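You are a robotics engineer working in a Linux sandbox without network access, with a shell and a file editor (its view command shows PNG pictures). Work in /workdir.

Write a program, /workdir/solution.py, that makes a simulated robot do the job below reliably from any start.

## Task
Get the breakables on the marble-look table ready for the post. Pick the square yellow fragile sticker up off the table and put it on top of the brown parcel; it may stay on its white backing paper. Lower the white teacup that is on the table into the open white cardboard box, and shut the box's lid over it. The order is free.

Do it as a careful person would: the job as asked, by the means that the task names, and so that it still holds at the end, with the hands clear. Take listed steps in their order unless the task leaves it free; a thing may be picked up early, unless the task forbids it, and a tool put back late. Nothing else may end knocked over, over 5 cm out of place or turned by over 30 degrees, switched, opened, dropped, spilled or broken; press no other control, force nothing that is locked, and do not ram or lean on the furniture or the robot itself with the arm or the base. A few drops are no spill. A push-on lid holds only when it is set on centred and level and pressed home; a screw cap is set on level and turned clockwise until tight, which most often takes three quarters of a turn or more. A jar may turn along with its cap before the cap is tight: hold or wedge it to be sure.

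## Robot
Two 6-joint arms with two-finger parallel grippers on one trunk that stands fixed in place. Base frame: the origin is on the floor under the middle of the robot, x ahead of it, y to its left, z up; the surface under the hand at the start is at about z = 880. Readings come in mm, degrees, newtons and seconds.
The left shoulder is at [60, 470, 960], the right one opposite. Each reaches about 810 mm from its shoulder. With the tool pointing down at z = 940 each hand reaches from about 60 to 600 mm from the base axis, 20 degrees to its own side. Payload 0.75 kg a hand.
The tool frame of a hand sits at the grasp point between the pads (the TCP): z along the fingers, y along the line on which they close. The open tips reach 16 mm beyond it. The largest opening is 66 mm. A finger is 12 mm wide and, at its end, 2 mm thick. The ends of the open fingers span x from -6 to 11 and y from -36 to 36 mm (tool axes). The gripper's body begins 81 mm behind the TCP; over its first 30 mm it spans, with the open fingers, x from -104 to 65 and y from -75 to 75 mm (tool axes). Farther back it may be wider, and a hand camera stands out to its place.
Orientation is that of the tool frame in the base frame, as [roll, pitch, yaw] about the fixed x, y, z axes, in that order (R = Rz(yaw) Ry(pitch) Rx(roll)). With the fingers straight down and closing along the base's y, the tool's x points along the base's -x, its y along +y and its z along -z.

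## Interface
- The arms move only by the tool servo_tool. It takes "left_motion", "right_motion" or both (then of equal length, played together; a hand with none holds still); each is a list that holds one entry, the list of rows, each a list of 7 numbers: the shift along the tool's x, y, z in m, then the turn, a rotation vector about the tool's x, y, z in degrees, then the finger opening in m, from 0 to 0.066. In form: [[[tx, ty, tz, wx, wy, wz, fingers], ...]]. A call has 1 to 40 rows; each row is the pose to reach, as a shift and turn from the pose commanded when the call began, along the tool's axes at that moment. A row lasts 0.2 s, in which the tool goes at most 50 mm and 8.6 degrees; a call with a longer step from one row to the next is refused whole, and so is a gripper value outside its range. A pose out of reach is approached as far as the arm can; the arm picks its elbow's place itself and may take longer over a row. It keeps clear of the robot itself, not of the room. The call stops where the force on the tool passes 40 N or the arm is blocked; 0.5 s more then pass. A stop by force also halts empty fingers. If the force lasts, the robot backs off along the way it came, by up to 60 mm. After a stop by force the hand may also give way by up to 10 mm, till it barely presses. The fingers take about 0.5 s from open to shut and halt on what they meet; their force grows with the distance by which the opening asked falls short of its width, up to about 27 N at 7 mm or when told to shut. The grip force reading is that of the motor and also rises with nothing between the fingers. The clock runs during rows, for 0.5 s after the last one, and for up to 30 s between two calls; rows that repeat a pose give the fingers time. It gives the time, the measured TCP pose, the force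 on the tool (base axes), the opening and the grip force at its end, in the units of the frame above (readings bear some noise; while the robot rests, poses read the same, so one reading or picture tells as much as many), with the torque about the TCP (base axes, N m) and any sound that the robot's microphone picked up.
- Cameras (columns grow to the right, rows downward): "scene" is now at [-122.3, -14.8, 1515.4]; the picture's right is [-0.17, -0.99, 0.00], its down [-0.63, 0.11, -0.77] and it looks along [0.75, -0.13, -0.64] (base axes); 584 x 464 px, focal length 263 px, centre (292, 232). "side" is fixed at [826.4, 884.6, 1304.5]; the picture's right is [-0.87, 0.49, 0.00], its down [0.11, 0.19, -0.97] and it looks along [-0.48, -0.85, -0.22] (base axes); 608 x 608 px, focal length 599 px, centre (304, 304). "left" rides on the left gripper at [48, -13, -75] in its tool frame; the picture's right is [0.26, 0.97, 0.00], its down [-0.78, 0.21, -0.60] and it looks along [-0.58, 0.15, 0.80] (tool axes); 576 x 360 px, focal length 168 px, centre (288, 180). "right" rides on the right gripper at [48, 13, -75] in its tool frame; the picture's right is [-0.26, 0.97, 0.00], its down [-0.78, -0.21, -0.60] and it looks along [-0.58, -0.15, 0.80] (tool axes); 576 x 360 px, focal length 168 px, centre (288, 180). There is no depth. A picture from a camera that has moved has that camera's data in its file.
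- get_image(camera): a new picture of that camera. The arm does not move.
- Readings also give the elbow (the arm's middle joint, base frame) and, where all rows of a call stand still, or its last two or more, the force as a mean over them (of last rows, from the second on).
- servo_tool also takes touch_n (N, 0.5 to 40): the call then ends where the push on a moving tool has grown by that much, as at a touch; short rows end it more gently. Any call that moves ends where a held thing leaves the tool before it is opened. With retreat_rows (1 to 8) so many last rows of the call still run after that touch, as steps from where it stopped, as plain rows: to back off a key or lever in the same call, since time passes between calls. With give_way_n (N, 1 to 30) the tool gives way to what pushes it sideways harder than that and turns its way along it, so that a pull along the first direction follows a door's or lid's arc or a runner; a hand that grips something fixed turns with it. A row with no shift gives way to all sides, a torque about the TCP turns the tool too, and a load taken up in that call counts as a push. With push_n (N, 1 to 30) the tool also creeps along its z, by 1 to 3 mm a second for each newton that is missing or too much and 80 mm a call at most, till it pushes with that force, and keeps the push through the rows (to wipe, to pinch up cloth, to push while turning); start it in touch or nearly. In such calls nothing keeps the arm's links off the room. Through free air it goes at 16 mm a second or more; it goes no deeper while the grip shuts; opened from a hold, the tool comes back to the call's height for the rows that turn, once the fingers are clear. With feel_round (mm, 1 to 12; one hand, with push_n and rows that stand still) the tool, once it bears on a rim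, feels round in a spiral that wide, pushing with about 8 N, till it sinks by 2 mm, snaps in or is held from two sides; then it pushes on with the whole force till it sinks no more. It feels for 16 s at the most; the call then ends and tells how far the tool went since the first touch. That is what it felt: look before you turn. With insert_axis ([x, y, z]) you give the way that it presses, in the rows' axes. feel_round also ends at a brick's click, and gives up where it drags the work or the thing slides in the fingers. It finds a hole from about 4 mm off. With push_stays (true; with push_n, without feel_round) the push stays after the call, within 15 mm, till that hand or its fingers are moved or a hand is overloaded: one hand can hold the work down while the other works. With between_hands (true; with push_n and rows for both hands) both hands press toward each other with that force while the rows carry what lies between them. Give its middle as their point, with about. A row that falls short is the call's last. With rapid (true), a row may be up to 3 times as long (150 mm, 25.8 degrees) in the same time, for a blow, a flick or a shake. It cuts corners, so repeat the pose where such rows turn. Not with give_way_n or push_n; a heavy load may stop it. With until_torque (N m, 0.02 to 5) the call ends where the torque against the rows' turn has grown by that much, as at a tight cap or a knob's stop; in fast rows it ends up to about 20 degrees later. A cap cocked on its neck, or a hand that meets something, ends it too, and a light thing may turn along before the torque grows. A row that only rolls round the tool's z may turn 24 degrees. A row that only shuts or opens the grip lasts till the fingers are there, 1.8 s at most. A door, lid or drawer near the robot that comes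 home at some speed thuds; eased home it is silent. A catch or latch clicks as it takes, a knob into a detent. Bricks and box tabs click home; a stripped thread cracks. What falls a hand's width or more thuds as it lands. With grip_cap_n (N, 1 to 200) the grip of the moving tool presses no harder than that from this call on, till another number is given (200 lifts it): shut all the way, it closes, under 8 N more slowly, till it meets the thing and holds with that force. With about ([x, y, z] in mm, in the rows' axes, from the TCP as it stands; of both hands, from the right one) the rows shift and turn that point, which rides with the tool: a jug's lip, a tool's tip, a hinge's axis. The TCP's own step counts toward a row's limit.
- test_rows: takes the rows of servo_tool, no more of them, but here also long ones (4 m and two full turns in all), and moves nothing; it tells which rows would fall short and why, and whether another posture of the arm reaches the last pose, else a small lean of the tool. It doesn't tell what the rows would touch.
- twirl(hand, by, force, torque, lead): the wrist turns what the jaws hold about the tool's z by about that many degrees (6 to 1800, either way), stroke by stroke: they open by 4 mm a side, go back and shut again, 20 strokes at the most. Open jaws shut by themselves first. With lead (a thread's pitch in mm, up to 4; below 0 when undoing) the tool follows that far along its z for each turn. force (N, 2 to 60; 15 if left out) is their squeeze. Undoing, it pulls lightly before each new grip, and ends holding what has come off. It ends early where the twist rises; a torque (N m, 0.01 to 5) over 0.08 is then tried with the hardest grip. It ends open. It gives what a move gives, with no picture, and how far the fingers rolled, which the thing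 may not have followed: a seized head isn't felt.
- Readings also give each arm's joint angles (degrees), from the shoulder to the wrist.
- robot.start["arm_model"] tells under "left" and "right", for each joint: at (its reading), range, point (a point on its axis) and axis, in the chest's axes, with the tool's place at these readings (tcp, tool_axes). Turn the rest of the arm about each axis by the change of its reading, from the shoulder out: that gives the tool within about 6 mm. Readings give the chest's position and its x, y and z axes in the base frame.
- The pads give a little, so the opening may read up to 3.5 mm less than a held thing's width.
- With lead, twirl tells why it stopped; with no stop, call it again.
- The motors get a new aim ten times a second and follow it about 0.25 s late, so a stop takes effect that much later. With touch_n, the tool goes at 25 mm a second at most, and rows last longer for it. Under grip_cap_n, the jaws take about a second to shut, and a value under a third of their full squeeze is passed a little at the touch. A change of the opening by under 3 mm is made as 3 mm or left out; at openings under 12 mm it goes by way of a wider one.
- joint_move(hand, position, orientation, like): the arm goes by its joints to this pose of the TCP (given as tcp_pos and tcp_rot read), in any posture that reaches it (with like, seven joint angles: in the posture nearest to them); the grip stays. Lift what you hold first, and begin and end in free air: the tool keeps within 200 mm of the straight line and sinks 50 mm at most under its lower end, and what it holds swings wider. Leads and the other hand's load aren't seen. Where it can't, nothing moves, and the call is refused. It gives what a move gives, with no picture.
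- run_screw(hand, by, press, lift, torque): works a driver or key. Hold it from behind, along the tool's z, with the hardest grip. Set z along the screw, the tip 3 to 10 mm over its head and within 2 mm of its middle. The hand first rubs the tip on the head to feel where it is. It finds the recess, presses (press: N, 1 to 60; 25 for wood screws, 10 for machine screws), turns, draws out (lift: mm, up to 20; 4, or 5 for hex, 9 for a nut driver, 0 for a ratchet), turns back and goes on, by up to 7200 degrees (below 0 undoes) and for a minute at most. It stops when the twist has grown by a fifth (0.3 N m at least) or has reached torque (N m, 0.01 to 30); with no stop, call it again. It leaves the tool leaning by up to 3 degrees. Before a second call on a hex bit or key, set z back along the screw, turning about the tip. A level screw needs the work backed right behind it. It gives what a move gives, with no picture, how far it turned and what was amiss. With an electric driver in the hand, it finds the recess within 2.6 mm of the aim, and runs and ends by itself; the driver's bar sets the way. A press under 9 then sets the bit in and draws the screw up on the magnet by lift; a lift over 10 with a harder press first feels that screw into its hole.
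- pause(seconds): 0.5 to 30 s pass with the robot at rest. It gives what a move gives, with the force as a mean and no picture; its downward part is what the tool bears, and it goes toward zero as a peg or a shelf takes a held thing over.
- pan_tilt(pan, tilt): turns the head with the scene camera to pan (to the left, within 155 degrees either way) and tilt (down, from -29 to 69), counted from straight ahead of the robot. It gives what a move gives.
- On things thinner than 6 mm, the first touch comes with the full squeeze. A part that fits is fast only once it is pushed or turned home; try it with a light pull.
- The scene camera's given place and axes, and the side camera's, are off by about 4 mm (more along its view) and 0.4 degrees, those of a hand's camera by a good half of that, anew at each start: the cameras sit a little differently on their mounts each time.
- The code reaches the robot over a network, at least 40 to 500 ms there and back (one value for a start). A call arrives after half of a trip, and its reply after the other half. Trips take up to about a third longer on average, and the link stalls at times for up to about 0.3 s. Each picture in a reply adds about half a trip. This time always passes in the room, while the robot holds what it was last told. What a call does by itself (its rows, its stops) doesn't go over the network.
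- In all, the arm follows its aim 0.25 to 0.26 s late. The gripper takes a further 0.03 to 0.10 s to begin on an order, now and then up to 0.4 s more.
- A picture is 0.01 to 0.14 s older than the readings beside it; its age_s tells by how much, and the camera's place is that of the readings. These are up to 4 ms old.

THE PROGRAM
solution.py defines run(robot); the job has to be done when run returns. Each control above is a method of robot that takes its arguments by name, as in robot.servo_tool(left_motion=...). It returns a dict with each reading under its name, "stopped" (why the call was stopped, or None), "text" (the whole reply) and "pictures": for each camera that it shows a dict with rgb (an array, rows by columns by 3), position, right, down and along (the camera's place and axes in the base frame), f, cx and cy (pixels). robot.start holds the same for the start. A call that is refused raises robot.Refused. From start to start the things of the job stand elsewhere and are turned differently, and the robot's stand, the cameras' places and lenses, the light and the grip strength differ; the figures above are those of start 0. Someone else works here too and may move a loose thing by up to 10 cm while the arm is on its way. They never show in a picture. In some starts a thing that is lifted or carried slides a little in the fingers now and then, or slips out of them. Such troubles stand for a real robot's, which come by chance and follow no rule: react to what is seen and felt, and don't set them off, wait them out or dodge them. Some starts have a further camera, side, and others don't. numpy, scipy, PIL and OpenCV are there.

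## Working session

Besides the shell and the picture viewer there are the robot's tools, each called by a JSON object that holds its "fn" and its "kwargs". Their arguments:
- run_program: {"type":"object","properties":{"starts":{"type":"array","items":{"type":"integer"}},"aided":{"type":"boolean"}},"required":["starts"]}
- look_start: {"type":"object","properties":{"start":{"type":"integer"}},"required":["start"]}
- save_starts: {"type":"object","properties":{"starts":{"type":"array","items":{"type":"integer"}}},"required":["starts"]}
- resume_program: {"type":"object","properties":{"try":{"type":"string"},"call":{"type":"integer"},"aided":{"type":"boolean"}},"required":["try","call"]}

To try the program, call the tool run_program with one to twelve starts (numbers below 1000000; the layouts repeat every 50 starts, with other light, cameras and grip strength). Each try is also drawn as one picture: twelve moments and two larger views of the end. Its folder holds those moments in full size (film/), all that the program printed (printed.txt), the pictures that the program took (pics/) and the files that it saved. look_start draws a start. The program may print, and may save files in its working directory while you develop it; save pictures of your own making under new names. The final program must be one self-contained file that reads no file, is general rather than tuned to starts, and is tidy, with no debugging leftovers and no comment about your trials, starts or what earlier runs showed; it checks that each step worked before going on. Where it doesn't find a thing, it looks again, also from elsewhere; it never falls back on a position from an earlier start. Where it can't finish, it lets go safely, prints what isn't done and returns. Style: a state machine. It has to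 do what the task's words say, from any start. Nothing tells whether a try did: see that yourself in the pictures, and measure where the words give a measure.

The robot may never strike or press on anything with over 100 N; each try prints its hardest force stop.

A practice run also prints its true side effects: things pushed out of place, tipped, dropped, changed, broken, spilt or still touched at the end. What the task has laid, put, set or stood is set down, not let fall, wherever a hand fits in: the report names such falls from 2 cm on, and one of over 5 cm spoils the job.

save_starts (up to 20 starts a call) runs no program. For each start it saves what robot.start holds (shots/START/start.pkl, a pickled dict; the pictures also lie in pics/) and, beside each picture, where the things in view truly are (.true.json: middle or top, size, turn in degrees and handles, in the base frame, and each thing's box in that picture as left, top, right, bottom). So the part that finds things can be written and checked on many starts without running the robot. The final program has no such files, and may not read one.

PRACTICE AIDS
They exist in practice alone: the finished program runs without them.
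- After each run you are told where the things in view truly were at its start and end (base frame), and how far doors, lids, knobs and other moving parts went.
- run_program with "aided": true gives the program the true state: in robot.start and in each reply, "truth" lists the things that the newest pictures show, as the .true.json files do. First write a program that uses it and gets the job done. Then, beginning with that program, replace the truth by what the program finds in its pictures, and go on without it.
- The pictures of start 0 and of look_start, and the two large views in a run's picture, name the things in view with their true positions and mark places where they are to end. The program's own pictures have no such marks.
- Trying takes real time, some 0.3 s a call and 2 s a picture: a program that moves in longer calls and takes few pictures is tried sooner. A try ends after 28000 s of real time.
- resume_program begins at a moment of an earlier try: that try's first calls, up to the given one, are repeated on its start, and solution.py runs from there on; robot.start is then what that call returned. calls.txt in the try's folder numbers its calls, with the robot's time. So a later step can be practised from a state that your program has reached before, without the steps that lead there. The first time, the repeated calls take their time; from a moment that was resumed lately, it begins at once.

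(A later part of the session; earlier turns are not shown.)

```bash
cd /workdir && cat src/things.py src/vision.py
```

```text
# ---------------------------------------------------------------- things

class Block:
    def __init__(self, centre, size, axes=np.eye(3)):
        self.centre, self.size, self.axes = np.asarray(centre, float), np.asarray(size, float), axes

    def placed(self, place):
        return Block(on_table(place, self.centre), self.size, turn("z", place[2]) @ self.axes)

    def distance(self, points):
        gap = np.abs((points - self.centre) @ self.axes) - self.size / 2
        return np.linalg.norm(np.maximum(gap, 0), axis=-1) + np.minimum(gap.max(-1), 0)

    def hides(self, eye, points):
        start, ray = (points - self.centre) @ self.axes, (eye - points) @ self.axes + 1e-9
        one, other = (-self.size / 2 - start) / ray, (self.size / 2 - start) / ray
        enter = np.maximum(np.minimum(one, other).max(-1), 3 / np.linalg.norm(ray, axis=-1))
        return enter < np.minimum(np.maximum(one, other).min(-1), 1)


class Drum:
    def __init__(self, centre, radius, height):
        self.centre, self.radius, self.height = np.asarray(centre, float), radius, height

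    def placed(self, place):
        return Drum(on_table(place, self.centre), self.radius, self.height)

    def distance(self, points):
        side = np.linalg.norm((points - self.centre)[..., :2], axis=-1) - self.radius
        above = np.abs(points[..., 2] - self.centre[2]) - self.height / 2
        return np.hypot(np.maximum(side, 0), np.maximum(above, 0)) + np.minimum(np.maximum(side, above), 0)

    def hides(self, eye, points):
        way = points + np.linspace(4, 200, 40)[:, None, None] * unit(eye - points)
        return (self.distance(way) < -2).any(0)


def polyline(corners, spacing=10):
    """Edgels along a chain of corners. An edgel is a point and a second one a little along the edge."""
    edgels = []
    for start, end in zip(np.asarray(corners, float), corners[1:]):
        count = max(int(np.linalg.norm(end - start) / spacing), 1)
        points = start + (end - start) * (np.arange(count)[:, None] + 0.5) / count
        edgels.append(np.stack([points, points + unit(end - start)], 1))
    return np.concatenate(edgels)


def rectangle(half_x, half_y, z):
    return np.array([(x * half_x, y * half_y, z) for x, y in [(1, 1), (-1, 1), (-1, -1), (1, -1), (1, 1)]], float)


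def cuboid(size, top_inset=0.0):
    x, y, z = size / [2, 2, 1]
    uprights = [polyline([corner, corner + UP * z]) for corner in rectangle(x, y, 0)[:4]]
    return np.concatenate([polyline(rectangle(x - top_inset, y - top_inset, z)), polyline(rectangle(x, y, 0))] + uprights)


def circle(radius, z, angles=np.arange(0, 360, 9)):
    return (np.asarray(radius)[..., None, None] * heading(np.stack([angles, angles + 1], -1))
            + np.asarray(z)[..., None, None] * UP)


def round_outline(profile, eye):
    """The outline of a body of revolution with the given (radius, z) profile, seen from the eye."""
    radius, z = polyline(profile, 4)[:, 0].T
    slope = np.gradient(radius, z)
    cosine = (radius + slope * (eye[2] - z)) / (np.hypot(eye[0], eye[1]) + 1e-6)
    seen = cosine < 1
    return np.concatenate([circle(radius[seen], z[seen], bearing(eye) + side * np.degrees(np.arccos(cosine[seen])))
                           for side in (1, -1)])


class Thing:
    """A thing's model in its own frame: solids, edges, and spots whose colour is known."""

    period = 360
    weight = 30
    channel = "all"
    warmth = (-0.15, 0.17)

    def __init__(self):
        self.place, self.lift, self.lost = None, 0.0, True
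        self.looseness = np.array([1, 1, 0.5 if self.period > 1 else 1e-3])

    def solids(self):
        return []

    def awkward(self, eye):
        """From 0 to 1, how much of what matters the thing itself hides from the eye."""
        return 0

    def obstacles(self):
        return [] if self.place is None else [solid.placed(self.place) for solid in self.solids()]

    def unhidden(self, edgels, eye):
        for solid in self.solids():
            edgels = edgels[~solid.hides(eye, edgels[:, 0])]
        return edgels


class Sticker(Thing):
    """The sheet curls: the two corners on its x axis stand clear of what it lies on."""

    name, period, channel, warmth, yaw_step = "sticker", 180, "warm", (0.5, 1.0), 10
    spots = np.array([(x, y, 4) for x in (-24, 0, 24) for y in (-24, 0, 24)], float)

    @staticmethod
    def height(x, y):
        return 0.5 + 13.5 * (x / 69) ** 2 + 3.5 * (y / 69) ** 2

    def edges(self, eye):
        edgels = polyline(rectangle(49, 49, 0) @ turn("z", 45).T, 7)
        edgels[..., 2] = self.height(edgels[..., 0], edgels[..., 1])
        return edgels


class Parcel(Thing):
    name, period, warmth, yaw_step = "parcel", 180, (0.17, 0.55), 6
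    spots = polyline(rectangle(50, 77, 94), 45)[:, 0]

    def solids(self):
        return [Block(PARCEL * UP / 2, PARCEL)]

    def edges(self, eye):
        return self.unhidden(cuboid(PARCEL), eye)


class Tape(Thing):
    name, period, warmth, yaw_step = "tape", 1, (0.42, 1.0), 1
    spots = circle(46, TAPE_HEIGHT, np.arange(0, 360, 40))[:, 0]

    def solids(self):
        return [Drum(UP * TAPE_HEIGHT / 2, TAPE_RADIUS, TAPE_HEIGHT)]

    def edges(self, eye):
        rings = [circle(TAPE_RADIUS, TAPE_HEIGHT), circle(38, TAPE_HEIGHT), circle(TAPE_RADIUS, 0)]
        return self.unhidden(np.concatenate(rings), eye)


class Cup(Thing):
    """The handle points along x. It is left out of the edges, and sought once the cup is found."""

    name, period, yaw_step, weight = "cup", 1, 1, 5
    spots = circle(36, CUP_HEIGHT, np.arange(0, 360, 60))[:, 0]
    profile = np.array([(24, 4), (30.5, 13), (39, 26), (41.2, 40), (42.4, 60)], float)
    handle = np.array([(47 + (20 - inset) * c + 2.5 * s, side * y, 38 + (19 - inset) * s)
                       for c, s, _ in heading(np.arange(0, 360, 15)) for inset, y in ((0, 3.1), (2.2, 5.3)) for side in (1, -1)])

    def solids(self):
        return [Drum((0, 0, 46), CUP_RADIUS, 32), Drum((0, 0, 15), 32, 30), Block((55, 0, 38), (30, 12, 40))]

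    def edges(self, eye):
        rims = [circle(CUP_RADIUS + 0.3, CUP_HEIGHT - 1), circle(CUP_RADIUS - 2, CUP_HEIGHT - 0.5)]
        return np.concatenate(rims + [round_outline(self.profile, eye)])

    def handle_edges(self, eye):
        """The handle's outline, where it stands out against the table."""
        flat = (self.handle[:, :2] - eye[:2]) / (eye[2] - self.handle[:, 2:])
        hull = cv2.convexHull(1000 * flat.astype(np.float32), returnPoints=False)[:, 0]
        edgels = polyline(self.handle[np.r_[hull, hull[0]]], 2)
        return edgels[~Drum((0, 0, 50), CUP_RADIUS + 3, 26).hides(eye, edgels[:, 0] + 50 * unit(edgels[:, 0] - eye))]


class Box(Thing):
    """The hinge runs along x on the +y side; `lid` is the angle by which the lid stands open."""

    name, yaw_step = "box", 6
    spots = polyline(rectangle(65, 50, 70), 50)[:, 0]

    def __init__(self):
        super().__init__()
        self.lid, self.touched = LID_OPEN, False

    def inside(self, spot):
        """The place on the table of a spot [x, y, yaw] in the box's frame."""
        return spot @ turn("z", self.place[2]).T + self.place

    def walls(self):
        x, y, z = BOX
        return ([Block((side * (x - WALL) / 2, 0, z / 2), (WALL, y, z)) for side in (1, -1)]
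                + [Block((0, side * (y - WALL) / 2, z / 2), (x, WALL, z)) for side in (1, -1)])

    def lid_parts(self, angle):
        parts = [((0, LID_LENGTH / 2, 1.25), (BOX[0], LID_LENGTH, WALL)),
                 ((0, LID_LENGTH - 1, -LID_FLAP / 2), (BOX[0], WALL, LID_FLAP)),
                 ((0, LID_LENGTH - 1, -LID_TAB / 2), (34, WALL, LID_TAB))]
        parts += [((side * 82, 70, -9), (WALL, 110, 20)) for side in (1, -1)]
        return [Block(on_lid(angle, centre), size, turn("x", -angle)) for centre, size in parts]

    def solids(self):
        return self.walls() + self.lid_parts(self.lid)

    def awkward(self, eye):
        if self.lid < 45:
            return np.clip(4 * unit(eye - BOX * UP)[2] - 3, 0, 1)
        rim = polyline(rectangle(70, 55, BOX[2]))[:, 0]
        return np.any([part.hides(eye, rim) for part in self.lid_parts(self.lid)], axis=0).mean()

    def lid_edges(self, angle):
        far = LID_LENGTH
        chains = [[(81.5, 0, 2), (81.5, far, 2), (-81.5, far, 2), (-81.5, 0, 2)],
                  [(80, far, 0), (80, far, -LID_FLAP), (17, far, -LID_FLAP)],
                  [(-80, far, 0), (-80, far, -LID_FLAP), (-17, far, -LID_FLAP)],
                  [(17, far, -LID_TAB), (-17, far, -LID_TAB)],
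                  [(82.5, 15, -19.5), (82.5, 125, -19.5)], [(-82.5, 15, -19.5), (-82.5, 125, -19.5)]]
        fold = [[(81.5, 0, 2), (-81.5, 0, 2)]] if angle < 45 else []
        return np.concatenate([polyline(on_lid(angle, chain)) for chain in chains + fold])

    def edges(self, eye):
        return self.unhidden(np.concatenate([cuboid(BOX, WALL / 2), self.lid_edges(self.lid)]), eye)


# ---------------------------------------------------------------- vision

def camera_pose(picture):
    axes = np.column_stack([picture["right"], picture["down"], picture["along"]])
    return np.array(picture["position"], float), Rotation.from_matrix(axes).as_matrix()


def sample(image, pixels, order=1):
    return map_coordinates(image, [pixels[..., 1], pixels[..., 0]], order=order)


def edge_field(channels):
    """Per pixel, a complex number: twice the direction across the edge, and a strength up to 1."""
    total = 0
    for channel in channels:
        slope = cv2.Sobel(channel, cv2.CV_32F, 1, 0) + 1j * cv2.Sobel(channel, cv2.CV_32F, 0, 1)
        total = total + (slope / (np.median(np.abs(slope)) + 1e-3)) ** 2
    return total / (cv2.dilate(np.abs(total), np.ones((5, 5))) + 8)


def evidence(field, pixels, normal, reach):
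    """How strongly edges of the right direction respond at these distances across the edgels."""
    across = np.stack([normal.real, normal.imag], -1)
    found = sample(field, pixels[:, None] + reach[:, None] * across[:, None])
    return np.maximum(2.5 * (found * np.conj(normal[:, None]) ** 2).real - 1.5 * np.abs(found), 0)


class View:
    """A picture, where its camera was, and which of its pixels the robot itself does not cover."""

    def __init__(self, picture, holder=None):
        self.holder = holder
        self.focal, self.middle = picture["f"], np.array([picture["cx"], picture["cy"]]) - 0.5
        self.fixed_pose = camera_pose(picture)
        self.reading = holder.reading_at(*self.fixed_pose) if holder else None
        rgb = cv2.GaussianBlur(picture["rgb"].astype(np.float32), (0, 0), 0.6)
        rgb /= np.median(rgb[rgb[..., 2] >= np.percentile(rgb[..., 2], 65)], axis=0)
        red, blue, self.grey = rgb[..., 0], rgb[..., 2], rgb.mean(2)
        self.warmth = (red - blue) / (red + blue + 0.15)
        self.fields = {"all": edge_field([self.grey, cv2.GaussianBlur(red - blue, (0, 0), 0.7)]),
                       "warm": edge_field([np.clip(self.warmth, 0.1, 0.7) + self.warmth / 8])}
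        self.free = np.ones_like(self.grey)

    def pose(self, change=0):
        """Position and axes of the camera; `change` is added to the joint offsets of the arm that holds it."""
        if not self.holder:
            return self.fixed_pose
        position, axes = self.holder.pose(self.reading + self.holder.offset + change)
        return position + axes @ self.holder.eye, axes @ self.holder.eye_axes

    def cover(self, centres, radii):
        """Mark the pixels in front of which these spheres stand."""
        height, width = self.grey.shape
        rows, columns = np.mgrid[1:height:3, 1:width:3]
        rays = unit(np.dstack([columns - self.middle[0], rows - self.middle[1], np.full(rows.shape, self.focal)]))
        covered = np.zeros(rows.shape, bool)
        for centre, radius in zip(self.relative(centres), radii):
            if centre @ centre > radius ** 2:
                covered |= rays @ centre > np.sqrt(centre @ centre - radius ** 2)
        self.free *= cv2.resize((~covered).astype(np.float32), (width, height)) > 0.9

    def relative(self, points, change=0):
        position, axes = self.pose(change)
        return (points - position) @ axes

    def pixels(self, relative):
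        return relative[..., :2] / np.maximum(relative[..., 2:], 1e-3) * self.focal + self.middle

    def project(self, relative_edgels):
        """Pixels of the edgels, and their normals in the picture as complex numbers."""
        pixels = self.pixels(relative_edgels)
        step = pixels[..., 1, :] - pixels[..., 0, :]
        normal = step[..., 1] - 1j * step[..., 0]
        return pixels[..., 0, :], normal / (np.abs(normal) + 1e-9)

    def shows(self, points, change=0):
        return sample(self.free, self.pixels(self.relative(points, change)), 0) > 0

    def align(self, channel, model, x, prior, widths, weight=30):
        """Move the unknowns x until model's edgels lie on the picture's edges, searching ever less widely.

        prior is the information matrix of x about 0, and the edgels count as at most `weight`
        independent measurements. Returns x and its information matrix.
        """
        field = self.fields[channel] * self.free
        for width in np.repeat(widths, 3):
            pixels, normal = self.project(model(x))
            reach = np.arange(-2.5 * width - 1, 2.5 * width + 1.01, 0.5)
            weights = evidence(field, pixels, normal, reach) ** 2 * np.exp(-0.5 * (reach / width) ** 2)
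            mass = weights.sum(1) + 1e-9
            miss = 1.3 * weights @ reach / mass
            trust = mass / (mass + 0.3) / (0.6 + 0.5 * width) ** 2 * min(weight / len(mass), 1)
            moved = np.array([self.pixels(model(x + nudge)[:, 0]) - pixels for nudge in np.eye(len(x)) * 0.05])
            slopes = (moved[..., 0] * normal.real + moved[..., 1] * normal.imag) / 0.05
            information = slopes * trust @ slopes.T + prior
            x = x + np.linalg.solve(information, slopes * trust @ miss - prior @ x)
        return x, information

    def support(self, channel, relative_edgels):
        """Per edgel, from 0 to 1, whether the picture has an edge there."""
        pixels, normal = self.project(relative_edgels)
        found = evidence(self.fields[channel], pixels, normal, np.array([-1.0, 0.0, 1.0]))
        return np.minimum(2 * found.max(1), 1)

    def colour(self, thing):
        """1 where a pixel has the thing's colour, 0 where it has not, and in between where it is covered."""
        right = (self.warmth > thing.warmth[0]) & (self.warmth < thing.warmth[1]) & (self.grey > 0.18)
        return np.where(self.free > 0, right, 0.5).astype(np.float32)
```

```bash
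cd /workdir && cat src/world.py src/dev.py; cat lg.sh brief.sh
```

```text
class Sighting:
    """A thing's model fitted to one view. A hand's camera also yields a change of its arm's offsets.

    The fit starts at `start`, and `doubt` is its prior's covariance about `guess` and the present offsets.
    """

    def __init__(self, view, thing, others, doubt, guess, start=None):
        self.view, self.thing, self.others, self.guess = view, thing, others, np.array(guess, float)
        self.moved = guess is not thing.place
        self.prior = self.information = np.linalg.inv(doubt)
        self.x = np.zeros(len(doubt))
        if start is not None:
            self.x[:3] = *(start - guess)[:2], wrap(start[2] - guess[2], thing.period)

    @property
    def place(self):
        return self.guess + self.x[:3]

    @property
    def change(self):
        return self.x[3:] if len(self.x) > 3 else 0

    def relative(self, points, x=None):
        x = self.x if x is None else x
        return self.view.relative(on_table(self.guess + x[:3], points + self.thing.lift * UP), x[3:] if len(x) > 3 else 0)

    def visible(self, edges):
        """Those of the edges that nothing hides, and their share of all."""
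        eye = self.view.pose(self.change)[0]
        edgels = edges(in_frame(self.place, eye - self.thing.lift * UP))
        points = on_table(self.place, edgels[:, 0] + self.thing.lift * UP)
        seen = self.view.shows(points, self.change)
        for obstacle in self.others:
            seen &= ~obstacle.hides(eye, points)
        return edgels[seen], seen.sum() / max(len(seen), 1)

    def fit(self, *stages):
        for widths in stages:
            edgels = self.visible(self.thing.edges)[0]
            if len(edgels) > 8:
                self.x, self.information = self.view.align(
                    self.thing.channel, lambda x: self.relative(edgels, x), self.x, self.prior, widths, self.thing.weight)
        edgels, self.share = self.visible(self.thing.edges)
        coloured = sample(self.view.colour(self.thing), self.view.pixels(self.relative(self.thing.spots)), 0)
        support = self.view.support(self.thing.channel, self.relative(edgels))
        surprise = 0.008 * self.x @ self.prior @ self.x
        self.score = support.sum() / (len(support) + 2) * min(0.55 + 1.1 * self.share, 1) * min(0.55 + coloured.mean(), 1)
        self.score -= surprise
        self.gain = (support - 0.45 - surprise).sum()
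        return self


def guesses(view, thing, reach, count=8):
    """The places at which the thing's edges and colour fit best: within reach of its last one, or anywhere."""
    (low, high), yaws = WORK_AREA, np.arange(0, thing.period, thing.yaw_step)
    if reach:
        low, high = thing.place[:2] - reach, thing.place[:2] + reach
        yaws = yaws[abs(wrap(yaws - thing.place[2], thing.period)) < 30]
    eye, axes = view.pose()
    distance = np.linalg.norm(on_table([*(low + high) / 2, 0]) - eye)
    step = 5.0 if thing.period == 1 else 7.0
    field = view.fields[thing.channel] * view.free
    field = gaussian_filter(field, 0.5 * step * view.focal / distance).astype(np.complex64)
    colour = view.colour(thing)
    half = max(int(distance / 9 / step), 5)
    patch = step * np.arange(-half, half + 1)
    shifts = np.column_stack(combinations(patch, patch, 0))
    size = np.array(colour.shape[::-1]) - 1

    def spread_out(relative):
        pixels = view.pixels((relative + (shifts @ axes)[:, None]).astype(np.float32))
        columns, rows = np.clip(pixels + 0.5, 0, size).astype(int).T
        return rows.T, columns.T

    found = []
    centres = [np.arange(a + patch[-1], b + patch[-1], len(patch) * step) for a, b in zip(low, high)]
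    for x, y, yaw in zip(*combinations(*centres, yaws)):
        place = np.array([x, y, yaw])
        coloured = colour[spread_out(view.relative(on_table(place, thing.spots + thing.lift * UP)))].mean(1)
        if coloured.max() > 0.3:
            edgels = thing.edges(in_frame(place, eye - thing.lift * UP)) + thing.lift * UP
            relative = view.relative(on_table(place, edgels[::max(len(edgels) // 40, 1)]))
            score = (field[spread_out(relative[:, 0])] @ np.conj(view.project(relative)[1]) ** 2).real
            score *= np.minimum(coloured + 0.2, 1) / max(len(relative), 1)
            found += [(score[i], *(place + shifts[i])) for i in np.argsort(-score)[:12]]
    best = []
    for _, *place in sorted(found, reverse=True):
        if all(np.hypot(*(place - b)[:2]) > 18 or abs(wrap(place[2] - b[2], thing.period)) > 15 for b in best):
            best.append(np.array(place))
            if len(best) == count:
                break
    return best


def apart(thing, place, other):
    """How far two places of a thing differ, in mm at its rim."""
    return np.hypot(*(place - other)[:2]) + abs(wrap(place[2] - other[2], thing.period)) * 1.2


class World:
    """The things on the table, and the looking that keeps their places up to date.

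    The places and the arms' joint offsets share one covariance, `doubt`, as in a Kalman filter.
    """

    SURE, LIKELY = 0.72, 0.58
    OFFSET_SPREAD = np.array([0.7, 1.2, 1.5, 2.5, 2.0, 2.5])

    def __init__(self, robot, arms):
        self.robot, self.arms = robot, arms
        self.things = [Parcel(), Box(), Tape(), Cup(), Sticker()]
        self.parcel, self.box, self.tape, self.cup, self.sticker = self.things
        self.held = None
        self.slots = dict(zip(self.things + arms, np.split(np.arange(27), [3, 6, 9, 12, 15, 21])))
        self.doubt = np.eye(27)
        for arm in arms:
            self.forget_offset(arm)
            self.calibrate_eye(arm)

    def set_doubt(self, item, spread):
        slots = self.slots[item]
        self.doubt[slots] = self.doubt[:, slots] = 0
        self.doubt[slots, slots] = spread ** 2

    def forget_offset(self, arm):
        arm.offset = np.zeros(6)
        self.set_doubt(arm, self.OFFSET_SPREAD)

    def put(self, thing, place, spread=10):
        thing.place, thing.lost = np.array(place, float), False
        self.set_doubt(thing, spread * thing.looseness)

    def calibrate_eye(self, arm):
        """Find where the camera truly sits on the hand, from the outline of the fingers."""
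        view = View(self.robot.start["pictures"][arm.side], arm)
        finger = polyline(FINGER_OUTLINE + [0, arm.width / 2, 0], 3)
        edgels = np.concatenate([finger, finger * [1, -1, 1]]) - arm.eye
        shift = view.align("all", lambda x: (edgels - x) @ arm.eye_axes, np.zeros(3), np.eye(3) / 9, (8, 4, 2, 1))[0]
        if view.support("all", (edgels - shift) @ arm.eye_axes).mean() > self.SURE:
            arm.eye = arm.eye + shift

    def obstacles(self, *without):
        return [solid for thing in self.things if thing not in without + (self.held,) for solid in thing.obstacles()]

    def view(self, arm=None):
        camera = arm.side if arm else "scene"
        view = View(self.robot.get_image(camera=camera)["pictures"][camera], arm)
        for each in self.arms:
            centres, radii = each.spheres(each.joints, each.width)
            view.cover(centres, radii + (1.5 if each is arm else 7))
        return view

    def sighting(self, view, thing, elsewhere=None, start=None):
        """An unfitted sighting of the thing at its known place, or elsewhere."""
        slots = np.r_[self.slots[thing], self.slots.get(view.holder, np.arange(0))]
        doubt = self.doubt[np.ix_(slots, slots)]
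        if elsewhere is not None or not view.holder:
            doubt = block_diag(np.diag(20 * thing.looseness) ** 2, doubt[3:, 3:])
        return Sighting(view, thing, self.obstacles(thing), doubt, thing.place if elsewhere is None else elsewhere, start)

    def sight(self, view, thing, keen=False, anywhere=False):
        """The thing in this view: where it was, else near there, else anywhere. None if it is not seen."""
        sightings, searches = [], [(None, self.SURE)]
        if thing.place is not None:
            sightings.append(self.sighting(view, thing).fit((6, 3), (1.5, 1)))
            if sightings[0].share < 0.3 and not (keen or thing.lost):
                return None
            searches = [(30, 0.88)] * keen + [(130, self.SURE)] + searches * anywhere
        for reach, enough in searches:
            for guess in guesses(view, thing, reach) if not sightings or sightings[0].score < enough else ():
                near = view.holder and thing.place is not None and apart(thing, thing.place, guess) < 45
                trials = [self.sighting(view, thing, guess)] + ([self.sighting(view, thing, start=guess)] if near else [])
                sightings += [trial.fit((4, 2) if view.holder else (2,), (1,)) for trial in trials]
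            sightings.sort(key=lambda sighting: 0.06 * sighting.moved - sighting.score)
        return sightings[0] if sightings and sightings[0].score > self.LIKELY else None

    def absorb(self, sighting):
        """Take in what a hand's camera saw; that also corrects all that was measured with the same arm."""
        if sighting.moved:
            self.put(sighting.thing, sighting.guess, 20)
        gain = self.doubt[:, np.r_[self.slots[sighting.thing], self.slots[sighting.view.holder]]] @ sighting.prior
        self.doubt -= gain @ (np.linalg.inv(sighting.prior) - np.linalg.inv(sighting.information)) @ gain.T
        change = gain @ sighting.x
        for thing in self.things:
            if thing.place is not None:
                thing.place = thing.place + change[self.slots[thing]]
        for arm in self.arms:
            arm.offset = arm.offset + change[self.slots[arm]]

    def boxed(self, place):
        return (abs(in_frame(self.box.place, on_table(place))[:2]) < BOX[:2] / 2 - CUP_RADIUS + 10).all()

    def on_parcel(self, place):
        return not self.parcel.lost and (abs(in_frame(self.parcel.place, on_table(place))[:2]) < PARCEL[:2] / 2).all()

    def survey(self, arm=None):
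        """Look over the whole table, which is too rough to notice small shifts. Returns the things seen."""
        view, seen = self.view(arm), []
        for thing in self.things:
            lift = thing.lift
            for thing.lift in [lift] + [PARCEL[2] - lift] * (thing is self.sticker and thing.lost):
                sighting = None if thing is self.held else self.sight(view, thing, anywhere=True)
                if sighting and (not thing.lift or self.on_parcel(sighting.place)):
                    if thing.lost or apart(thing, thing.place, sighting.place) > 35:
                        self.put(thing, sighting.place)
                    seen.append(thing)
                    break
            else:
                thing.lift = lift
        return seen

    def inspect(self, arm, target, gauging=False):
        """Look closely at the target and what stands round it. Returns the target's sighting, or None."""
        view = self.view(arm)
        for item, drift in [(arm, 0.4)] + [(thing, 1.5 * thing.looseness) for thing in self.things]:
            self.doubt[self.slots[item], self.slots[item]] += drift ** 2
        if gauging and target is self.box and target.touched:
            self.gauge_lid(view)
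        if gauging and target is self.sticker and not target.lift:
            self.gauge_curl(view)
        sighting = self.sight(view, target, keen=True)
        if not sighting or (sighting.share < 0.5 and not sighting.moved):
            return sighting
        self.absorb(sighting)
        for thing in self.things:
            if thing not in (target, self.held) and not thing.lost and np.hypot(*(thing.place - target.place)[:2]) < 330:
                other = self.sight(view, thing)
                if other and other.score > 0.78 and other.share > 0.5:
                    self.absorb(other)
        return self.sighting(view, target)

    def gauge_lid(self, view):
        """Turn the model's lid to the angle that fits the view best."""
        box, expected, rough, gains = self.box, self.box.lid, [], {}
        for box.lid in np.arange(0, 106, 15):
            rough.append(self.sight(view, box))
        best = max(filter(None, rough), key=lambda sighting: sighting.gain, default=None)
        start = best and best.x
        for box.lid in np.arange(0.0, 116.0, 3.0) if best else ():
            best.x = start
            gains[box.lid] = best.fit((3,), (1.5, 1)).gain - abs(box.lid - expected) / 20
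        box.lid = max(gains, key=gains.get, default=expected)

    def gauge_curl(self, view):
        """Turn the sticker's model so that its raised corners are the ones that the view shows raised."""
        sticker, scores = self.sticker, []
        places = sticker.place, sticker.place + 90 * UP
        for sticker.place in places:
            sighting = self.sight(view, sticker, keen=True)
            scores.append(sighting.score if sighting else 0)
        sticker.place = places[int(scores[1] > scores[0] + 0.02)]

    def handle_votes(self, sighting, yaws):
        """For each direction, how well the view shows both flanks and the tip of the cup's handle there."""
        votes = []
        for sighting.guess[2] in yaws:
            relative = sighting.relative(sighting.visible(self.cup.handle_edges)[0])
            normal, support = sighting.view.project(relative)[1], sighting.view.support("all", relative)
            part = np.digitize(np.angle(normal * np.conj(normal.sum()), deg=True), (-45, 45))
            shares = np.bincount(part, support, 3) / (np.bincount(part, minlength=3) + 1)
            votes.append(np.cbrt(np.prod(shares + 0.1)))
        return maximum_filter(votes, 3, mode="wrap") + 0.1 * np.array(votes)

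# ---- dev helpers
import builtins, pickle, time
np.set_printoptions(precision=1, suppress=True, linewidth=200)
_log=[]; _D={}
def print(*a):
    if not _log: _log.append(open('log.txt','w'))
    builtins.print(*a,file=_log[0],flush=True)
    if str(a[0]).startswith(('setback','not done','all done')): builtins.print(*a)
_cmd=Arm.command
def _command(self,aims,openings,*a,**o):
    if a: print('  RESUME',a,self.pose()[0],self.reading[2].round(),[l for l in self.text.split('\n') if 'stopped in' in l])
    s=_cmd(self,aims,openings,*a,**o); L=self.text.split('\n')
    print(f"  [{self.side[0]} {L[0]}] n={len(aims)} p={self.pose()[0]} c={self.pose(self.aim+self.offset)[0]-self.pose()[0]} q={self.joints.round()} F={self.force} w={self.width}",o or '',[l[:150] for l in L if not l.startswith(('t:','left_','right_','chest','head','left joints','right joints'))] or '')
    return s
Arm.command=_command
def simple(T):
    T={t['name']:t for t in T}; o={}
    if 'fragile sticker' in T:
        st=T['fragile sticker']; c=np.array(st['own_corners']); v=c[1]-c[3]
        o['sticker']=np.array([*st['centre'][:2],np.degrees(np.arctan2(v[1],v[0]))])
    if 'small parcel' in T: p=T['small parcel']; o['parcel']=np.array([*p['centre'][:2],p['yaw']])
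    if 'teacup' in T:
        c=T['teacup']; a=np.radians(c['yaw']); o['cup']=np.array([c['centre'][0]-13*np.cos(a),c['centre'][1]-13*np.sin(a),c['yaw']])
    if 'white mailer box lid' in T:
        l=T['white mailer box lid']; ax=l['axis']; yaw=np.degrees(np.arctan2(-ax[1],-ax[0]))
        a=np.radians(yaw); o['box']=np.array([l['pivot'][0]+65*np.sin(a),l['pivot'][1]-65*np.cos(a),yaw])
    if 'roll of warning tape' in T: o['tape']=np.array([*T['roll of warning tape']['centre'][:2],0])
    return o
def brief(d):
    T={t['name']:t for t in d.get('truth',[])}; o=[]
    for n in ('fragile sticker','small parcel') if _D['job'].chore==Job.STICKER else ('teacup','mailer box'):
        if n in T: o.append(' '.join(f"{k[0]}={T[n][k]}".replace('.0','').replace(', ',',') for k in('centre','own_corners','yaw','tilt') if k in T[n])+' |')
    if 'white mailer box lid' in T: o.append(f"lid {T['white mailer box lid']['now']}")
    if o: print('   TRUTH',*o)
def spy(light=False):
    r=_D['robot']
    if 'truth' not in r.start: return
    if light or _D.get('spy'): brief(r.get_image(camera='side' if 'side' in r.start['pictures'] else 'scene'))
_ji=Job.__init__
def _jinit(self,robot):
    _D['robot']=robot; _D['job']=self; g=robot.get_image
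    def gi(**k):
        d=g(**k); _D['truth']=simple(d.get('truth',[])); _D['last']=d; return d
    try: robot.get_image=gi
    except Exception as e: print('no wrap',e)
    _ji(self,robot); print('eyes',[a.eye-a.stated_eye for a in self.arms])
Job.__init__=_jinit
_si=World.sight
def _sight(self,view,thing,*a,**k):
    t0=time.process_time(); s=_si(self,view,thing,*a,**k); T=_D.get('truth',{}).get(thing.name)
    if s is None: print('   sight',view.holder.side if view.holder else 'scene',thing.name,'NONE',T)
    else: print('   sight',view.holder.side if view.holder else 'scene',thing.name+'*'*s.moved,s.place,'score %.2f share %.2f'%(s.score,s.share),'err',None if T is None else np.r_[(s.place-T)[:2],wrap(s.place[2]-T[2],thing.period)],'chg',s.change,'%.1fs'%(time.process_time()-t0))
    return s
World.sight=_sight
_gl=World.gauge_lid
def _glid(self,view):
    World.sight=_si
    try: _gl(self,view)
    finally: World.sight=_sight
World.gauge_lid=_glid
#!/bin/bash
# lg.sh run [from-pattern] [width]
sed -n "/${2:-eyes}/,\$p" /workdir/runs/$1/log.txt | sed -E 's/ +/ /g; s/\[ /[/g; s/\. / /g; s/\.\]/]/g; s/ ?c=\[[^]]*\]//; s/score //; s/share //; s/ [0-9.]+s$//' | cut -c1-${3:-170}
#!/bin/bash
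# brief.sh RUN : states, setbacks and key numbers per start
for f in /workdir/runs/$1_*/log.txt; do echo "== $(basename $(dirname $f))"; grep -E "^(state|descent|setback|set down|pressed|lid gauged|touch|stroke|pinch|the )|RESUME" $f | sed -E 's/state: //; s/array//g; s/(\.[0-9])[0-9]+/\1/g; s/ +/ /g; s/.*RESUME.*/RESUME/; s/\. / /g; s/[()]//g' | cut -c1-${2:-70} | tr '\n' ';'; echo; done
```

```bash
cd /workdir && cat src/plan.py
```

```text
# ---------------------------------------------------------------- planning

def best_index(merit, complaint):
    if not len(merit) or not np.isfinite(merit.max()):
        raise Setback(complaint)
    return merit.argmax()


def search(judge, low, high):
    """The numbers between low and high that the judge rates best, bred from the best of a random lot."""
    random, low, high = np.random.default_rng(0), np.array(low, float), np.array(high, float)
    lot = random.uniform(low, high, (6000, len(low)))
    merit = judge(lot)
    for spread in 0.06 * 0.85 ** np.arange(14):
        best = np.argsort(-merit)[:100]
        young = np.clip(random.normal(np.repeat(lot[best], 8, axis=0), spread * (high - low)), low, high)
        lot, merit = np.r_[lot[best], young], np.r_[merit[best], judge(young)]
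    return lot[merit.argmax()], merit.max()


def judge_poses(arm, poses, opening, obstacles, **options):
    """Least joint room and least clearance along rows of poses (position, axes), per candidate."""
    room = np.min([arm.solve(*pose)[1] for pose in poses], axis=0)
    gap = np.full(len(room), -np.inf)
    within = room > 0
    gap[within] = np.min([arm.clearance(arm.solve(position[within], axes[within])[0], opening, obstacles, **options)
                          for position, axes in poses], axis=0) if within.any() else 0
    return room, gap


def plan_look(arm, world, thing, distance, tried):
    """Joint angles from which the hand's camera sees the thing well, and otherwise than from those tried."""
    centre = on_table(thing.place, thing.spots.mean(0) + thing.lift * UP)
    lean, tilt, roll, stretch, aside = combinations(np.arange(-60, 61, 30), (0, 15, 30, 45), np.arange(-180, 180, 30),
                                                    (1, 1.25), (-0.6, 0.6) if world.held else (0,))
    axes = leaning(bearing(centre - arm.shoulder) + lean, tilt, roll)
    sight_line = unit(np.array([-0.2, 0, 1]) + aside[:, None] * [0, 1, 0])
    position = centre - apply(axes, arm.eye + distance * stretch[:, None] * sight_line)
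    room, gap = judge_poses(arm, [(position, axes)], 66, world.obstacles())
    q = arm.solve(position, axes)[0]
    merit = np.minimum(gap, 50) + np.minimum(room, 10) - 0.3 * tilt - 30 * stretch - 0.1 * abs(q - arm.joints).max(1)
    for other_position, other_axes in map(arm.pose, tried):
        spin = np.linalg.norm(to_vector(other_axes.T @ axes), axis=1)
        merit -= 0.4 * np.maximum(90 - spin, 0) + 0.2 * np.maximum(90 - np.linalg.norm(position - other_position, axis=1), 0)
    merit[gap < 15] = -np.inf
    view = View(arm.robot.start["pictures"][arm.side], arm)
    view.cover(*arm.spheres(view.reading + arm.offset, arm.width if world.held else 66))
    view.free = cv2.erode(view.free, np.ones((25, 25)), borderValue=0)
    for i in np.argsort(-merit)[:120]:
        eye = position[i] + axes[i] @ arm.eye
        points = on_table(thing.place, thing.edges(in_frame(thing.place, eye))[:, 0] + thing.lift * UP)
        seen = view.shows(points, q[i] - view.reading - arm.offset)
        for solid in world.obstacles(thing):
            seen &= ~solid.hides(eye, points)
        merit[i] += 1000 + 70 * seen.mean() - 60 * thing.awkward(in_frame(thing.place, eye))
    return q[best_index(merit, "no place to look at the %s from" % thing.name)]


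CUP_OPENING, CUP_RELEASE, CUP_HOVER, CUP_CARRY = 30.0, 16.0, 62.0, 120.0
CUP_SPHERES = np.array([(*(radius - size) * heading(angle) + z * UP, size) for angle in range(0, 360, 30)
                        for radius, z, size in ((43, 52, 14), (39, 26, 16))] + [(0, 0, 22, 22), (58, 0, 44, 11), (55, 0, 28, 10)])


class Grip:
    """A pinch of the cup's wall, at an angle from the handle; its members may hold many candidates."""

    def __init__(self, angle, tilt, roll):
        self.tilt, self.axes = tilt, turn("z", angle) @ turn("y", 3) @ leaning(90, tilt, roll)
        self.position = (CUP_RADIUS - 2.2) * heading(angle) + CUP_HEIGHT * UP + apply(self.axes, 25 * UP - TIP)

    def upright(self, place, height):
        """The tool's pose with the cup upright and its foot at that height over the place."""
        spin = turn("z", place[..., 2])
        return place * [1, 1, 0] + (TABLE + height) * UP + apply(spin, self.position), spin @ self.axes

    def pose(self, arm, place, height):
        """The same, but with the cup leaning on its foot where the reach is short."""
        return arm.leaned(*self.upright(place, height), place * [1, 1, 0] + (TABLE + height) * UP)

    def load(self):
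        """Spheres that cover the cup, in the tool's frame."""
        centres = (CUP_SPHERES[:, :3] - self.position[..., None, :]) @ self.axes
        return np.concatenate([centres, 0 * centres[..., :1] + CUP_SPHERES[:, 3:]], -1)


class Descent:
    """A way for the held cup down into the box; its numbers may hold many candidates.

    They are the grip's angle, tilt and side, the cup's last spot [x, y, yaw] in the box's frame, and
    how far the cup swerves away from the lid while it is high up.
    """

    LOW, HIGH = (60, -36, -1, -30, -14, -90, 0), (300, 36, 1, 30, 10, 270, 45)

    def __init__(self, box, numbers):
        self.box, self.numbers, self.spot, self.swerve = box, numbers, numbers[..., 3:6], numbers[..., 6:]
        self.grip = Grip(numbers[..., 0], numbers[..., 1], 180 * (numbers[..., 2] > 0))

    def place(self, height):
        return self.box.inside(self.spot - np.clip((height - 25) / 60, 0, 1) * self.swerve * [0, 1, 0])

    def pose(self, arm, height):
        return self.grip.pose(arm, self.place(height), WALL + height)

    def merit(self, arm, world):
        """Mostly the least gap. The lid gives way to a touch from the side, so that counts less than one from above."""
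        gap, merit, load = 30, -0.04 * self.swerve[:, 0], self.grip.load()
        for height in (0, 20, 40, 55, 70, 85, 100, CUP_CARRY):
            position, axes = self.pose(arm, height)
            lean = np.degrees(np.arccos(np.clip((axes[:, 2] * self.grip.axes[:, 2]).sum(1), -1, 1)))
            room, hand_gap = judge_poses(arm, [(position, axes)], CUP_RELEASE, world.obstacles(world.cup), loaded=False)
            centres = position[:, None] + load[..., :3] @ np.swapaxes(axes, 1, 2)
            cup_gap = np.min([(solid.distance(centres) - load[..., 3]).min(1) for solid in self.box.obstacles()], axis=0)
            gap = np.minimum(gap, np.minimum(hand_gap + 4 * (height < 70), cup_gap + 3))
            merit += 0.05 * np.minimum(room, 8) + 0.012 * np.minimum(hand_gap, 30)
            merit -= 0.03 * lean + 0.5 * np.maximum(lean - 10 - 0.2 * height, 0)
        return np.where(gap > 0, gap + merit, gap - 100)

    def taking_merit(self, arm, world):
        """How well the grip takes the cup where it stands."""
        poses = [self.grip.upright(world.cup.place, height) for height in (0, CUP_HOVER)]
        room, gap = judge_poses(arm, poses, CUP_OPENING, world.obstacles(world.cup))
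        merit = 0.3 * np.minimum(gap, 35) + 0.4 * np.minimum(room, 10) - 0.1 * abs(self.grip.tilt)
        return np.where(gap > 5, merit - 0.008 * abs(arm.solve(*poses[0])[0] - arm.joints).max(1), gap - 100)


def plan_descent(arm, world, taken=None):
    """The best way for the cup into the box, with the grip of `taken` if it is held; None if there is none."""
    def judge(numbers):
        ways = Descent(world.box, numbers)
        return ways.merit(arm, world) + (0 if taken else ways.taking_merit(arm, world))

    limits = np.array([Descent.LOW, Descent.HIGH], float)
    if taken:
        limits[:, :3] = taken.numbers[:3]
    numbers, merit = search(judge, *limits)
    return Descent(world.box, numbers) if merit > -50 else None


class Stroke:
    """A push on the back of the lid with a fixed turn of the tool; its members may hold many candidates.

    Either both fingers push, all but shut, or one of the open fingers while the other passes under the lid.
    """

    LEAD, BACK_OFF, OVERHANG = 11.0, 55.0, 28.0

    def __init__(self, box, axes, spot, side):
        self.box, self.axes, self.spot, self.side = box, axes, spot, side
        self.opening = 66.0 if side else 4.0
        mirrors = [side] if side else [1, -1]
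        self.pushers = np.vstack([FINGER_SPHERES * [1, m, 1, 1] for m in mirrors]) - [*TIP, 0]
        self.tip = TIP + [0, side * self.opening / 2, 0]

    def pick(self, index):
        return Stroke(self.box, self.axes[index], self.spot[index], self.side)

    def standoff(self, angle):
        """How far the tip is off the lid's back when some part of the pushing fingers touches it."""
        lid_axes = turn("z", self.box.place[2]) @ turn("x", -angle) * [1, -1, 1]
        centres = self.spot[..., None, :] + self.pushers[:, :3] @ np.swapaxes(self.axes, -1, -2) @ lid_axes
        beyond = np.maximum(abs(centres[..., :2] - [0, LID_LENGTH / 2]) - [BOX[0] / 2, LID_LENGTH / 2], 0)
        reach = self.pushers[:, 3] ** 2 - (beyond ** 2).sum(-1)
        return np.where(reach > 0, np.sqrt(abs(reach)) - centres[..., 2], 0).max(-1) + WALL - 1

    def pose(self, angle, back=0.0, touching=None):
        """The tool's pose at that angle of the lid, drawn back along the fingers."""
        spot = self.spot + self.standoff(angle if touching is None else touching)[..., None] * UP
        return on_table(self.box.place, on_lid(angle, spot)) - apply(self.axes, self.tip + back * UP), self.axes

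    def clear_of(self, angle, back=0.0):
        return self.pose(angle + self.LEAD, back, angle)


def judge_strokes(arm, world, strokes, start, end):
    """The best of the strokes that turn the lid from start to end, and its merit."""
    box = world.box
    fixed = world.obstacles(box) + [wall.placed(box.place) for wall in box.walls()]
    pushing = [(angle, None) for angle in np.linspace(end, start, int((start - end) / 16) + 2)]
    stages = pushing[-1:] + pushing[:-1] + [(angle, back) for angle in (start, end) for back in (0, 28, Stroke.BACK_OFF)]
    gap, merit, last = np.full(len(strokes.axes), 24.0), np.zeros(len(strokes.axes)), None
    for angle, back in stages:
        q, room = arm.solve(*(strokes.pose(angle) if back is None else strokes.clear_of(angle, back)))
        keep = (room > 3) & (strokes.standoff(angle) < Stroke.OVERHANG)
        strokes, q, room, gap, merit = strokes.pick(keep), q[keep], room[keep], gap[keep], merit[keep]
        if not len(q):
            return None, -np.inf
        centres, radii = arm.spheres(q, strokes.opening)
        idle = ~np.isin(np.arange(len(radii)) // len(FINGER_SPHERES), {0: (0, 1), 1: 0, -1: 1}[strokes.side])
        to_lid = np.min([part.placed(box.place).distance(centres) for part in box.lid_parts(angle)], axis=0) - radii
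        to_rest = np.min([solid.distance(centres) for solid in fixed] + [centres[..., 2] - TABLE], axis=0) - radii
        gap = np.minimum(gap, np.minimum(to_lid, to_rest)[:, idle].min(1))
        if back is not None:
            gap = np.minimum(gap, to_lid.min(1) + 6)
        merit += (0.3 * np.minimum(room, 12) - 0.15 * strokes.standoff(angle)) / len(stages)
        keep = np.argsort(-gap - merit * len(stages))[:1500]
        keep = keep[gap[keep] > 5]
        strokes, gap, merit = strokes.pick(keep), gap[keep], merit[keep]
    if not len(gap):
        return None, -np.inf
    merit += gap - 0.03 * abs(strokes.spot[:, 0]) - 3 * (1 + strokes.axes[:, 2, 2])
    return strokes.pick(merit.argmax()), merit.max()


def plan_stroke(arms, world):
    """An arm (rather the first), its stroke, and the lid's angle after it: 0 if one stroke does that well."""
    box, options = world.box, []
    middle, rim = [(0, 118, 0), (45, 118, 0), (-45, 118, 0)], [(u, v, 0) for u in (64, -64) for v in (118, 90, 65)]
    for end, sides, spots, fine in ((0, [0], middle, 30), (45, [0, 1, -1], middle + rim, 15), (70, [0, 1, -1], rim, 15)):
        azimuth, tilt, roll, spot = combinations(np.arange(0, 360, fine), np.arange(10, 71, 12), np.arange(0, 360, fine),
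                                                 np.arange(len(spots)))
        for arm, side in itertools.product(arms, sides):
            if end == 0 or end < box.lid - 15:
                strokes = Stroke(box, leaning(azimuth, tilt, roll), np.array(spots, float)[spot], side)
                stroke, merit = judge_strokes(arm, world, strokes, box.lid, end)
                options.append((merit - end / 20 - 3 * arms.index(arm), arm, stroke, end))
        best = max(options, key=lambda option: option[0])
        if best[0] > 18:
            break
    if not best[2]:
        raise Setback("no way to push the lid")
    return best[1:]



class Pinch:
    """A pinch of a raised corner of the sticker, one finger under it; its members may hold many candidates.

    The fingers come in skewed from the diagonal, tilted toward the sheet and banked to the side.
    """

    OPENING, BITE, RUN_UP, HOVER, CARRY, LEAD = 34.0, 53.0, 36.0, 55.0, 140.0, -35.0
    LANDING, DRAG, PINNING = -8.0, 12.0, 38.0

    def __init__(self, *members):
        self.corner, self.skew, self.roll, self.tilt, self.bank = self.members = np.broadcast_arrays(*members)

    def pick(self, index):
        return Pinch(*(member[index] for member in self.members))

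    def pose(self, place, height, back=0.0, opening=0.0, tilt=None):
        """The tool's pose with the lower fingertip at that height, drawn back from its spot on the sheet."""
        azimuth = place[..., 2] + self.corner + 180 + self.skew
        axes = turn("z", azimuth) @ turn("x", self.bank) @ leaning(0, self.tilt if tilt is None else tilt, self.roll)
        tip = place * [1, 1, 0] + self.BITE * heading(place[..., 2] + self.corner) - back * heading(azimuth)
        to_middle = axes[..., 1] * np.sign(self.roll)[..., None] * opening / 2
        return tip + (TABLE + height) * UP + to_middle - apply(axes, TIP), axes

    def load(self):
        """Spheres that cover the hanging sheet, in the tool's frame."""
        inward = turn("y", self.skew * np.sign(self.roll)) @ UP
        return np.array([(*TIP + along * inward, radius) for along, radius in ((20, 25), (55, 55), (95, 32))])


def plan_laying(arm, world, held, middle, top):
    """How best to lay the held sticker at that place and height: its turned place, the pinch there, and the merit."""
    spin, tilt, bank = combinations(np.arange(0, 360, 15), (45, 35), (0, -12, 12, -24, 24))
    places, pinches = middle + np.outer(spin, UP), Pinch(held.corner, held.skew, held.roll, tilt, bank)
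    steps = [(Pinch.CARRY, Pinch.LEAD), (3, Pinch.LANDING), (3, 0, Pinch.PINNING, 20), (3, 4, Pinch.PINNING, -5), (45, 32, 66, -5)]
    poses = [pinches.pose(places, top + height, *step) for height, *step in steps]
    room, gap = judge_poses(arm, poses, 66, world.obstacles(world.parcel if top else None), loaded=False)
    swing = abs(np.diff([arm.solve(*pose)[0] for pose in poses], axis=0)).max((0, 2))
    merit = 0.3 * np.minimum(gap, 30) + np.minimum(room, 10) - 0.12 * abs(wrap(spin - 45, 90)) - 0.05 * swing
    merit = np.where(gap > 10, merit + 0.2 * tilt - 0.25 * abs(bank), -np.inf)
    return places[merit.argmax()], pinches.pick(merit.argmax()), merit.max()


class Slide:
    """A way to slide the sticker to a goal, with the shut fingertips pressed on its middle."""

    def __init__(self, arms, world, goal):
        self.start, self.goal, self.lift = world.sticker.place, goal, world.sticker.lift
        azimuth, tilt, roll = combinations(np.arange(0, 360, 15), (0, 12, 24, 36, 48), (0, 90, 180, 270))
        self.axes, options = leaning(azimuth, tilt, roll), []
        poses = [self.pose(share, height) for share in (0, 0.5, 1) for height in (0, Pinch.HOVER)]
        for arm in arms:
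            room, gap = judge_poses(arm, poses, 0, world.obstacles(world.parcel if self.lift else None))
            merit = 0.4 * np.minimum(gap, 25) + 0.6 * np.minimum(room, 10) - 0.08 * tilt - 2 * (roll % 180 > 0)
            merit = np.where(gap > 10, merit - 0.008 * abs(arm.solve(*poses[0])[0] - arm.joints).max(1), -np.inf)
            options.append((merit.max() - 3 * arms.index(arm), arm, self.axes[merit.argmax()]))
        self.merit, self.arm, self.axes = max(options, key=lambda option: option[0])

    def pose(self, share, height):
        place = self.start + share * (self.goal - self.start)
        axes = turn("z", place[2]) @ self.axes
        return on_table(place, (self.lift + height) * UP) - apply(axes, TIP), axes


def sliding_places(world):
    """Places to which the sticker could be slid over the table, its own among them, and what that costs."""
    start, steps = world.sticker.place, np.arange(-175, 176, 25)
    changes = np.column_stack(combinations(steps, steps, (0, -20, 20, -40, 40)))
    cost = 0.04 * np.hypot(changes[:, 0], changes[:, 1]) + 0.15 * abs(changes[:, 2]) + 7 * changes.any(1)
    way = (start + np.linspace(0, 1, 6)[:, None, None] * changes) * [1, 1, 0] + (TABLE + 5) * UP
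    gap = np.min([solid.distance(way) for solid in world.obstacles(world.sticker)], axis=0)
    usable = (gap >= np.minimum(gap[0], 85)).all(0) & (way[-1, :, 0] >= min(start[0], 340))
    return start + changes[usable], cost[usable]


def plan_pinch(arms, world):
    """An arm, a pinch that can also lay the sticker on the parcel, and the slide that it needs first, if any."""
    places, cost = sliding_places(world)
    kinds = Pinch(*combinations((0, 180), (0, -15, 15, -30, 30), (90, -90)), 45, 0)
    place, kind = combinations(np.arange(len(places)), np.arange(len(kinds.roll)))
    pinches, options = kinds.pick(kind), []
    steps = [(2, 0), (2, Pinch.RUN_UP), (Pinch.HOVER, Pinch.RUN_UP), (70, 0)]
    poses = [pinches.pose(places[place], *step, Pinch.OPENING) for step in steps]
    for arm in arms:
        laying = np.array([plan_laying(arm, world, kinds.pick(i), world.parcel.place, PARCEL[2])[2]
                           for i in range(len(kinds.roll))])
        room, gap = judge_poses(arm, poses, Pinch.OPENING, world.obstacles(), floor=TABLE - 20)
        margin = np.where(cost[place] > 0, 0.25 * np.minimum(gap - 45, 0) + 0.3 * np.minimum(room - 20, 0), 0)
        merit = 0.6 * np.minimum(gap, 22) + 0.6 * np.minimum(room, 10) - 0.12 * abs(pinches.skew) + margin
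        merit = np.where(gap > 12, merit + 0.6 * laying[kind] - cost[place], -np.inf).reshape(len(places), -1)
        options += [(row.max() - arms.index(arm), arm, i, kinds.pick(row.argmax())) for i, row in enumerate(merit)]
    best = -np.inf, None
    for merit, arm, i, pinch in sorted(options, key=lambda option: -option[0])[:200]:
        if merit > best[0]:
            slide = Slide(sorted(arms, key=lambda other: other is not arm), world, places[i]) if cost[i] else None
            merit += min(slide.merit - 10, 0) if slide else 0
            best = max(best, (merit, (arm, pinch, slide)), key=lambda option: option[0])
    if not best[1]:
        raise Setback("no way to pinch the sticker")
    return best[1]
```

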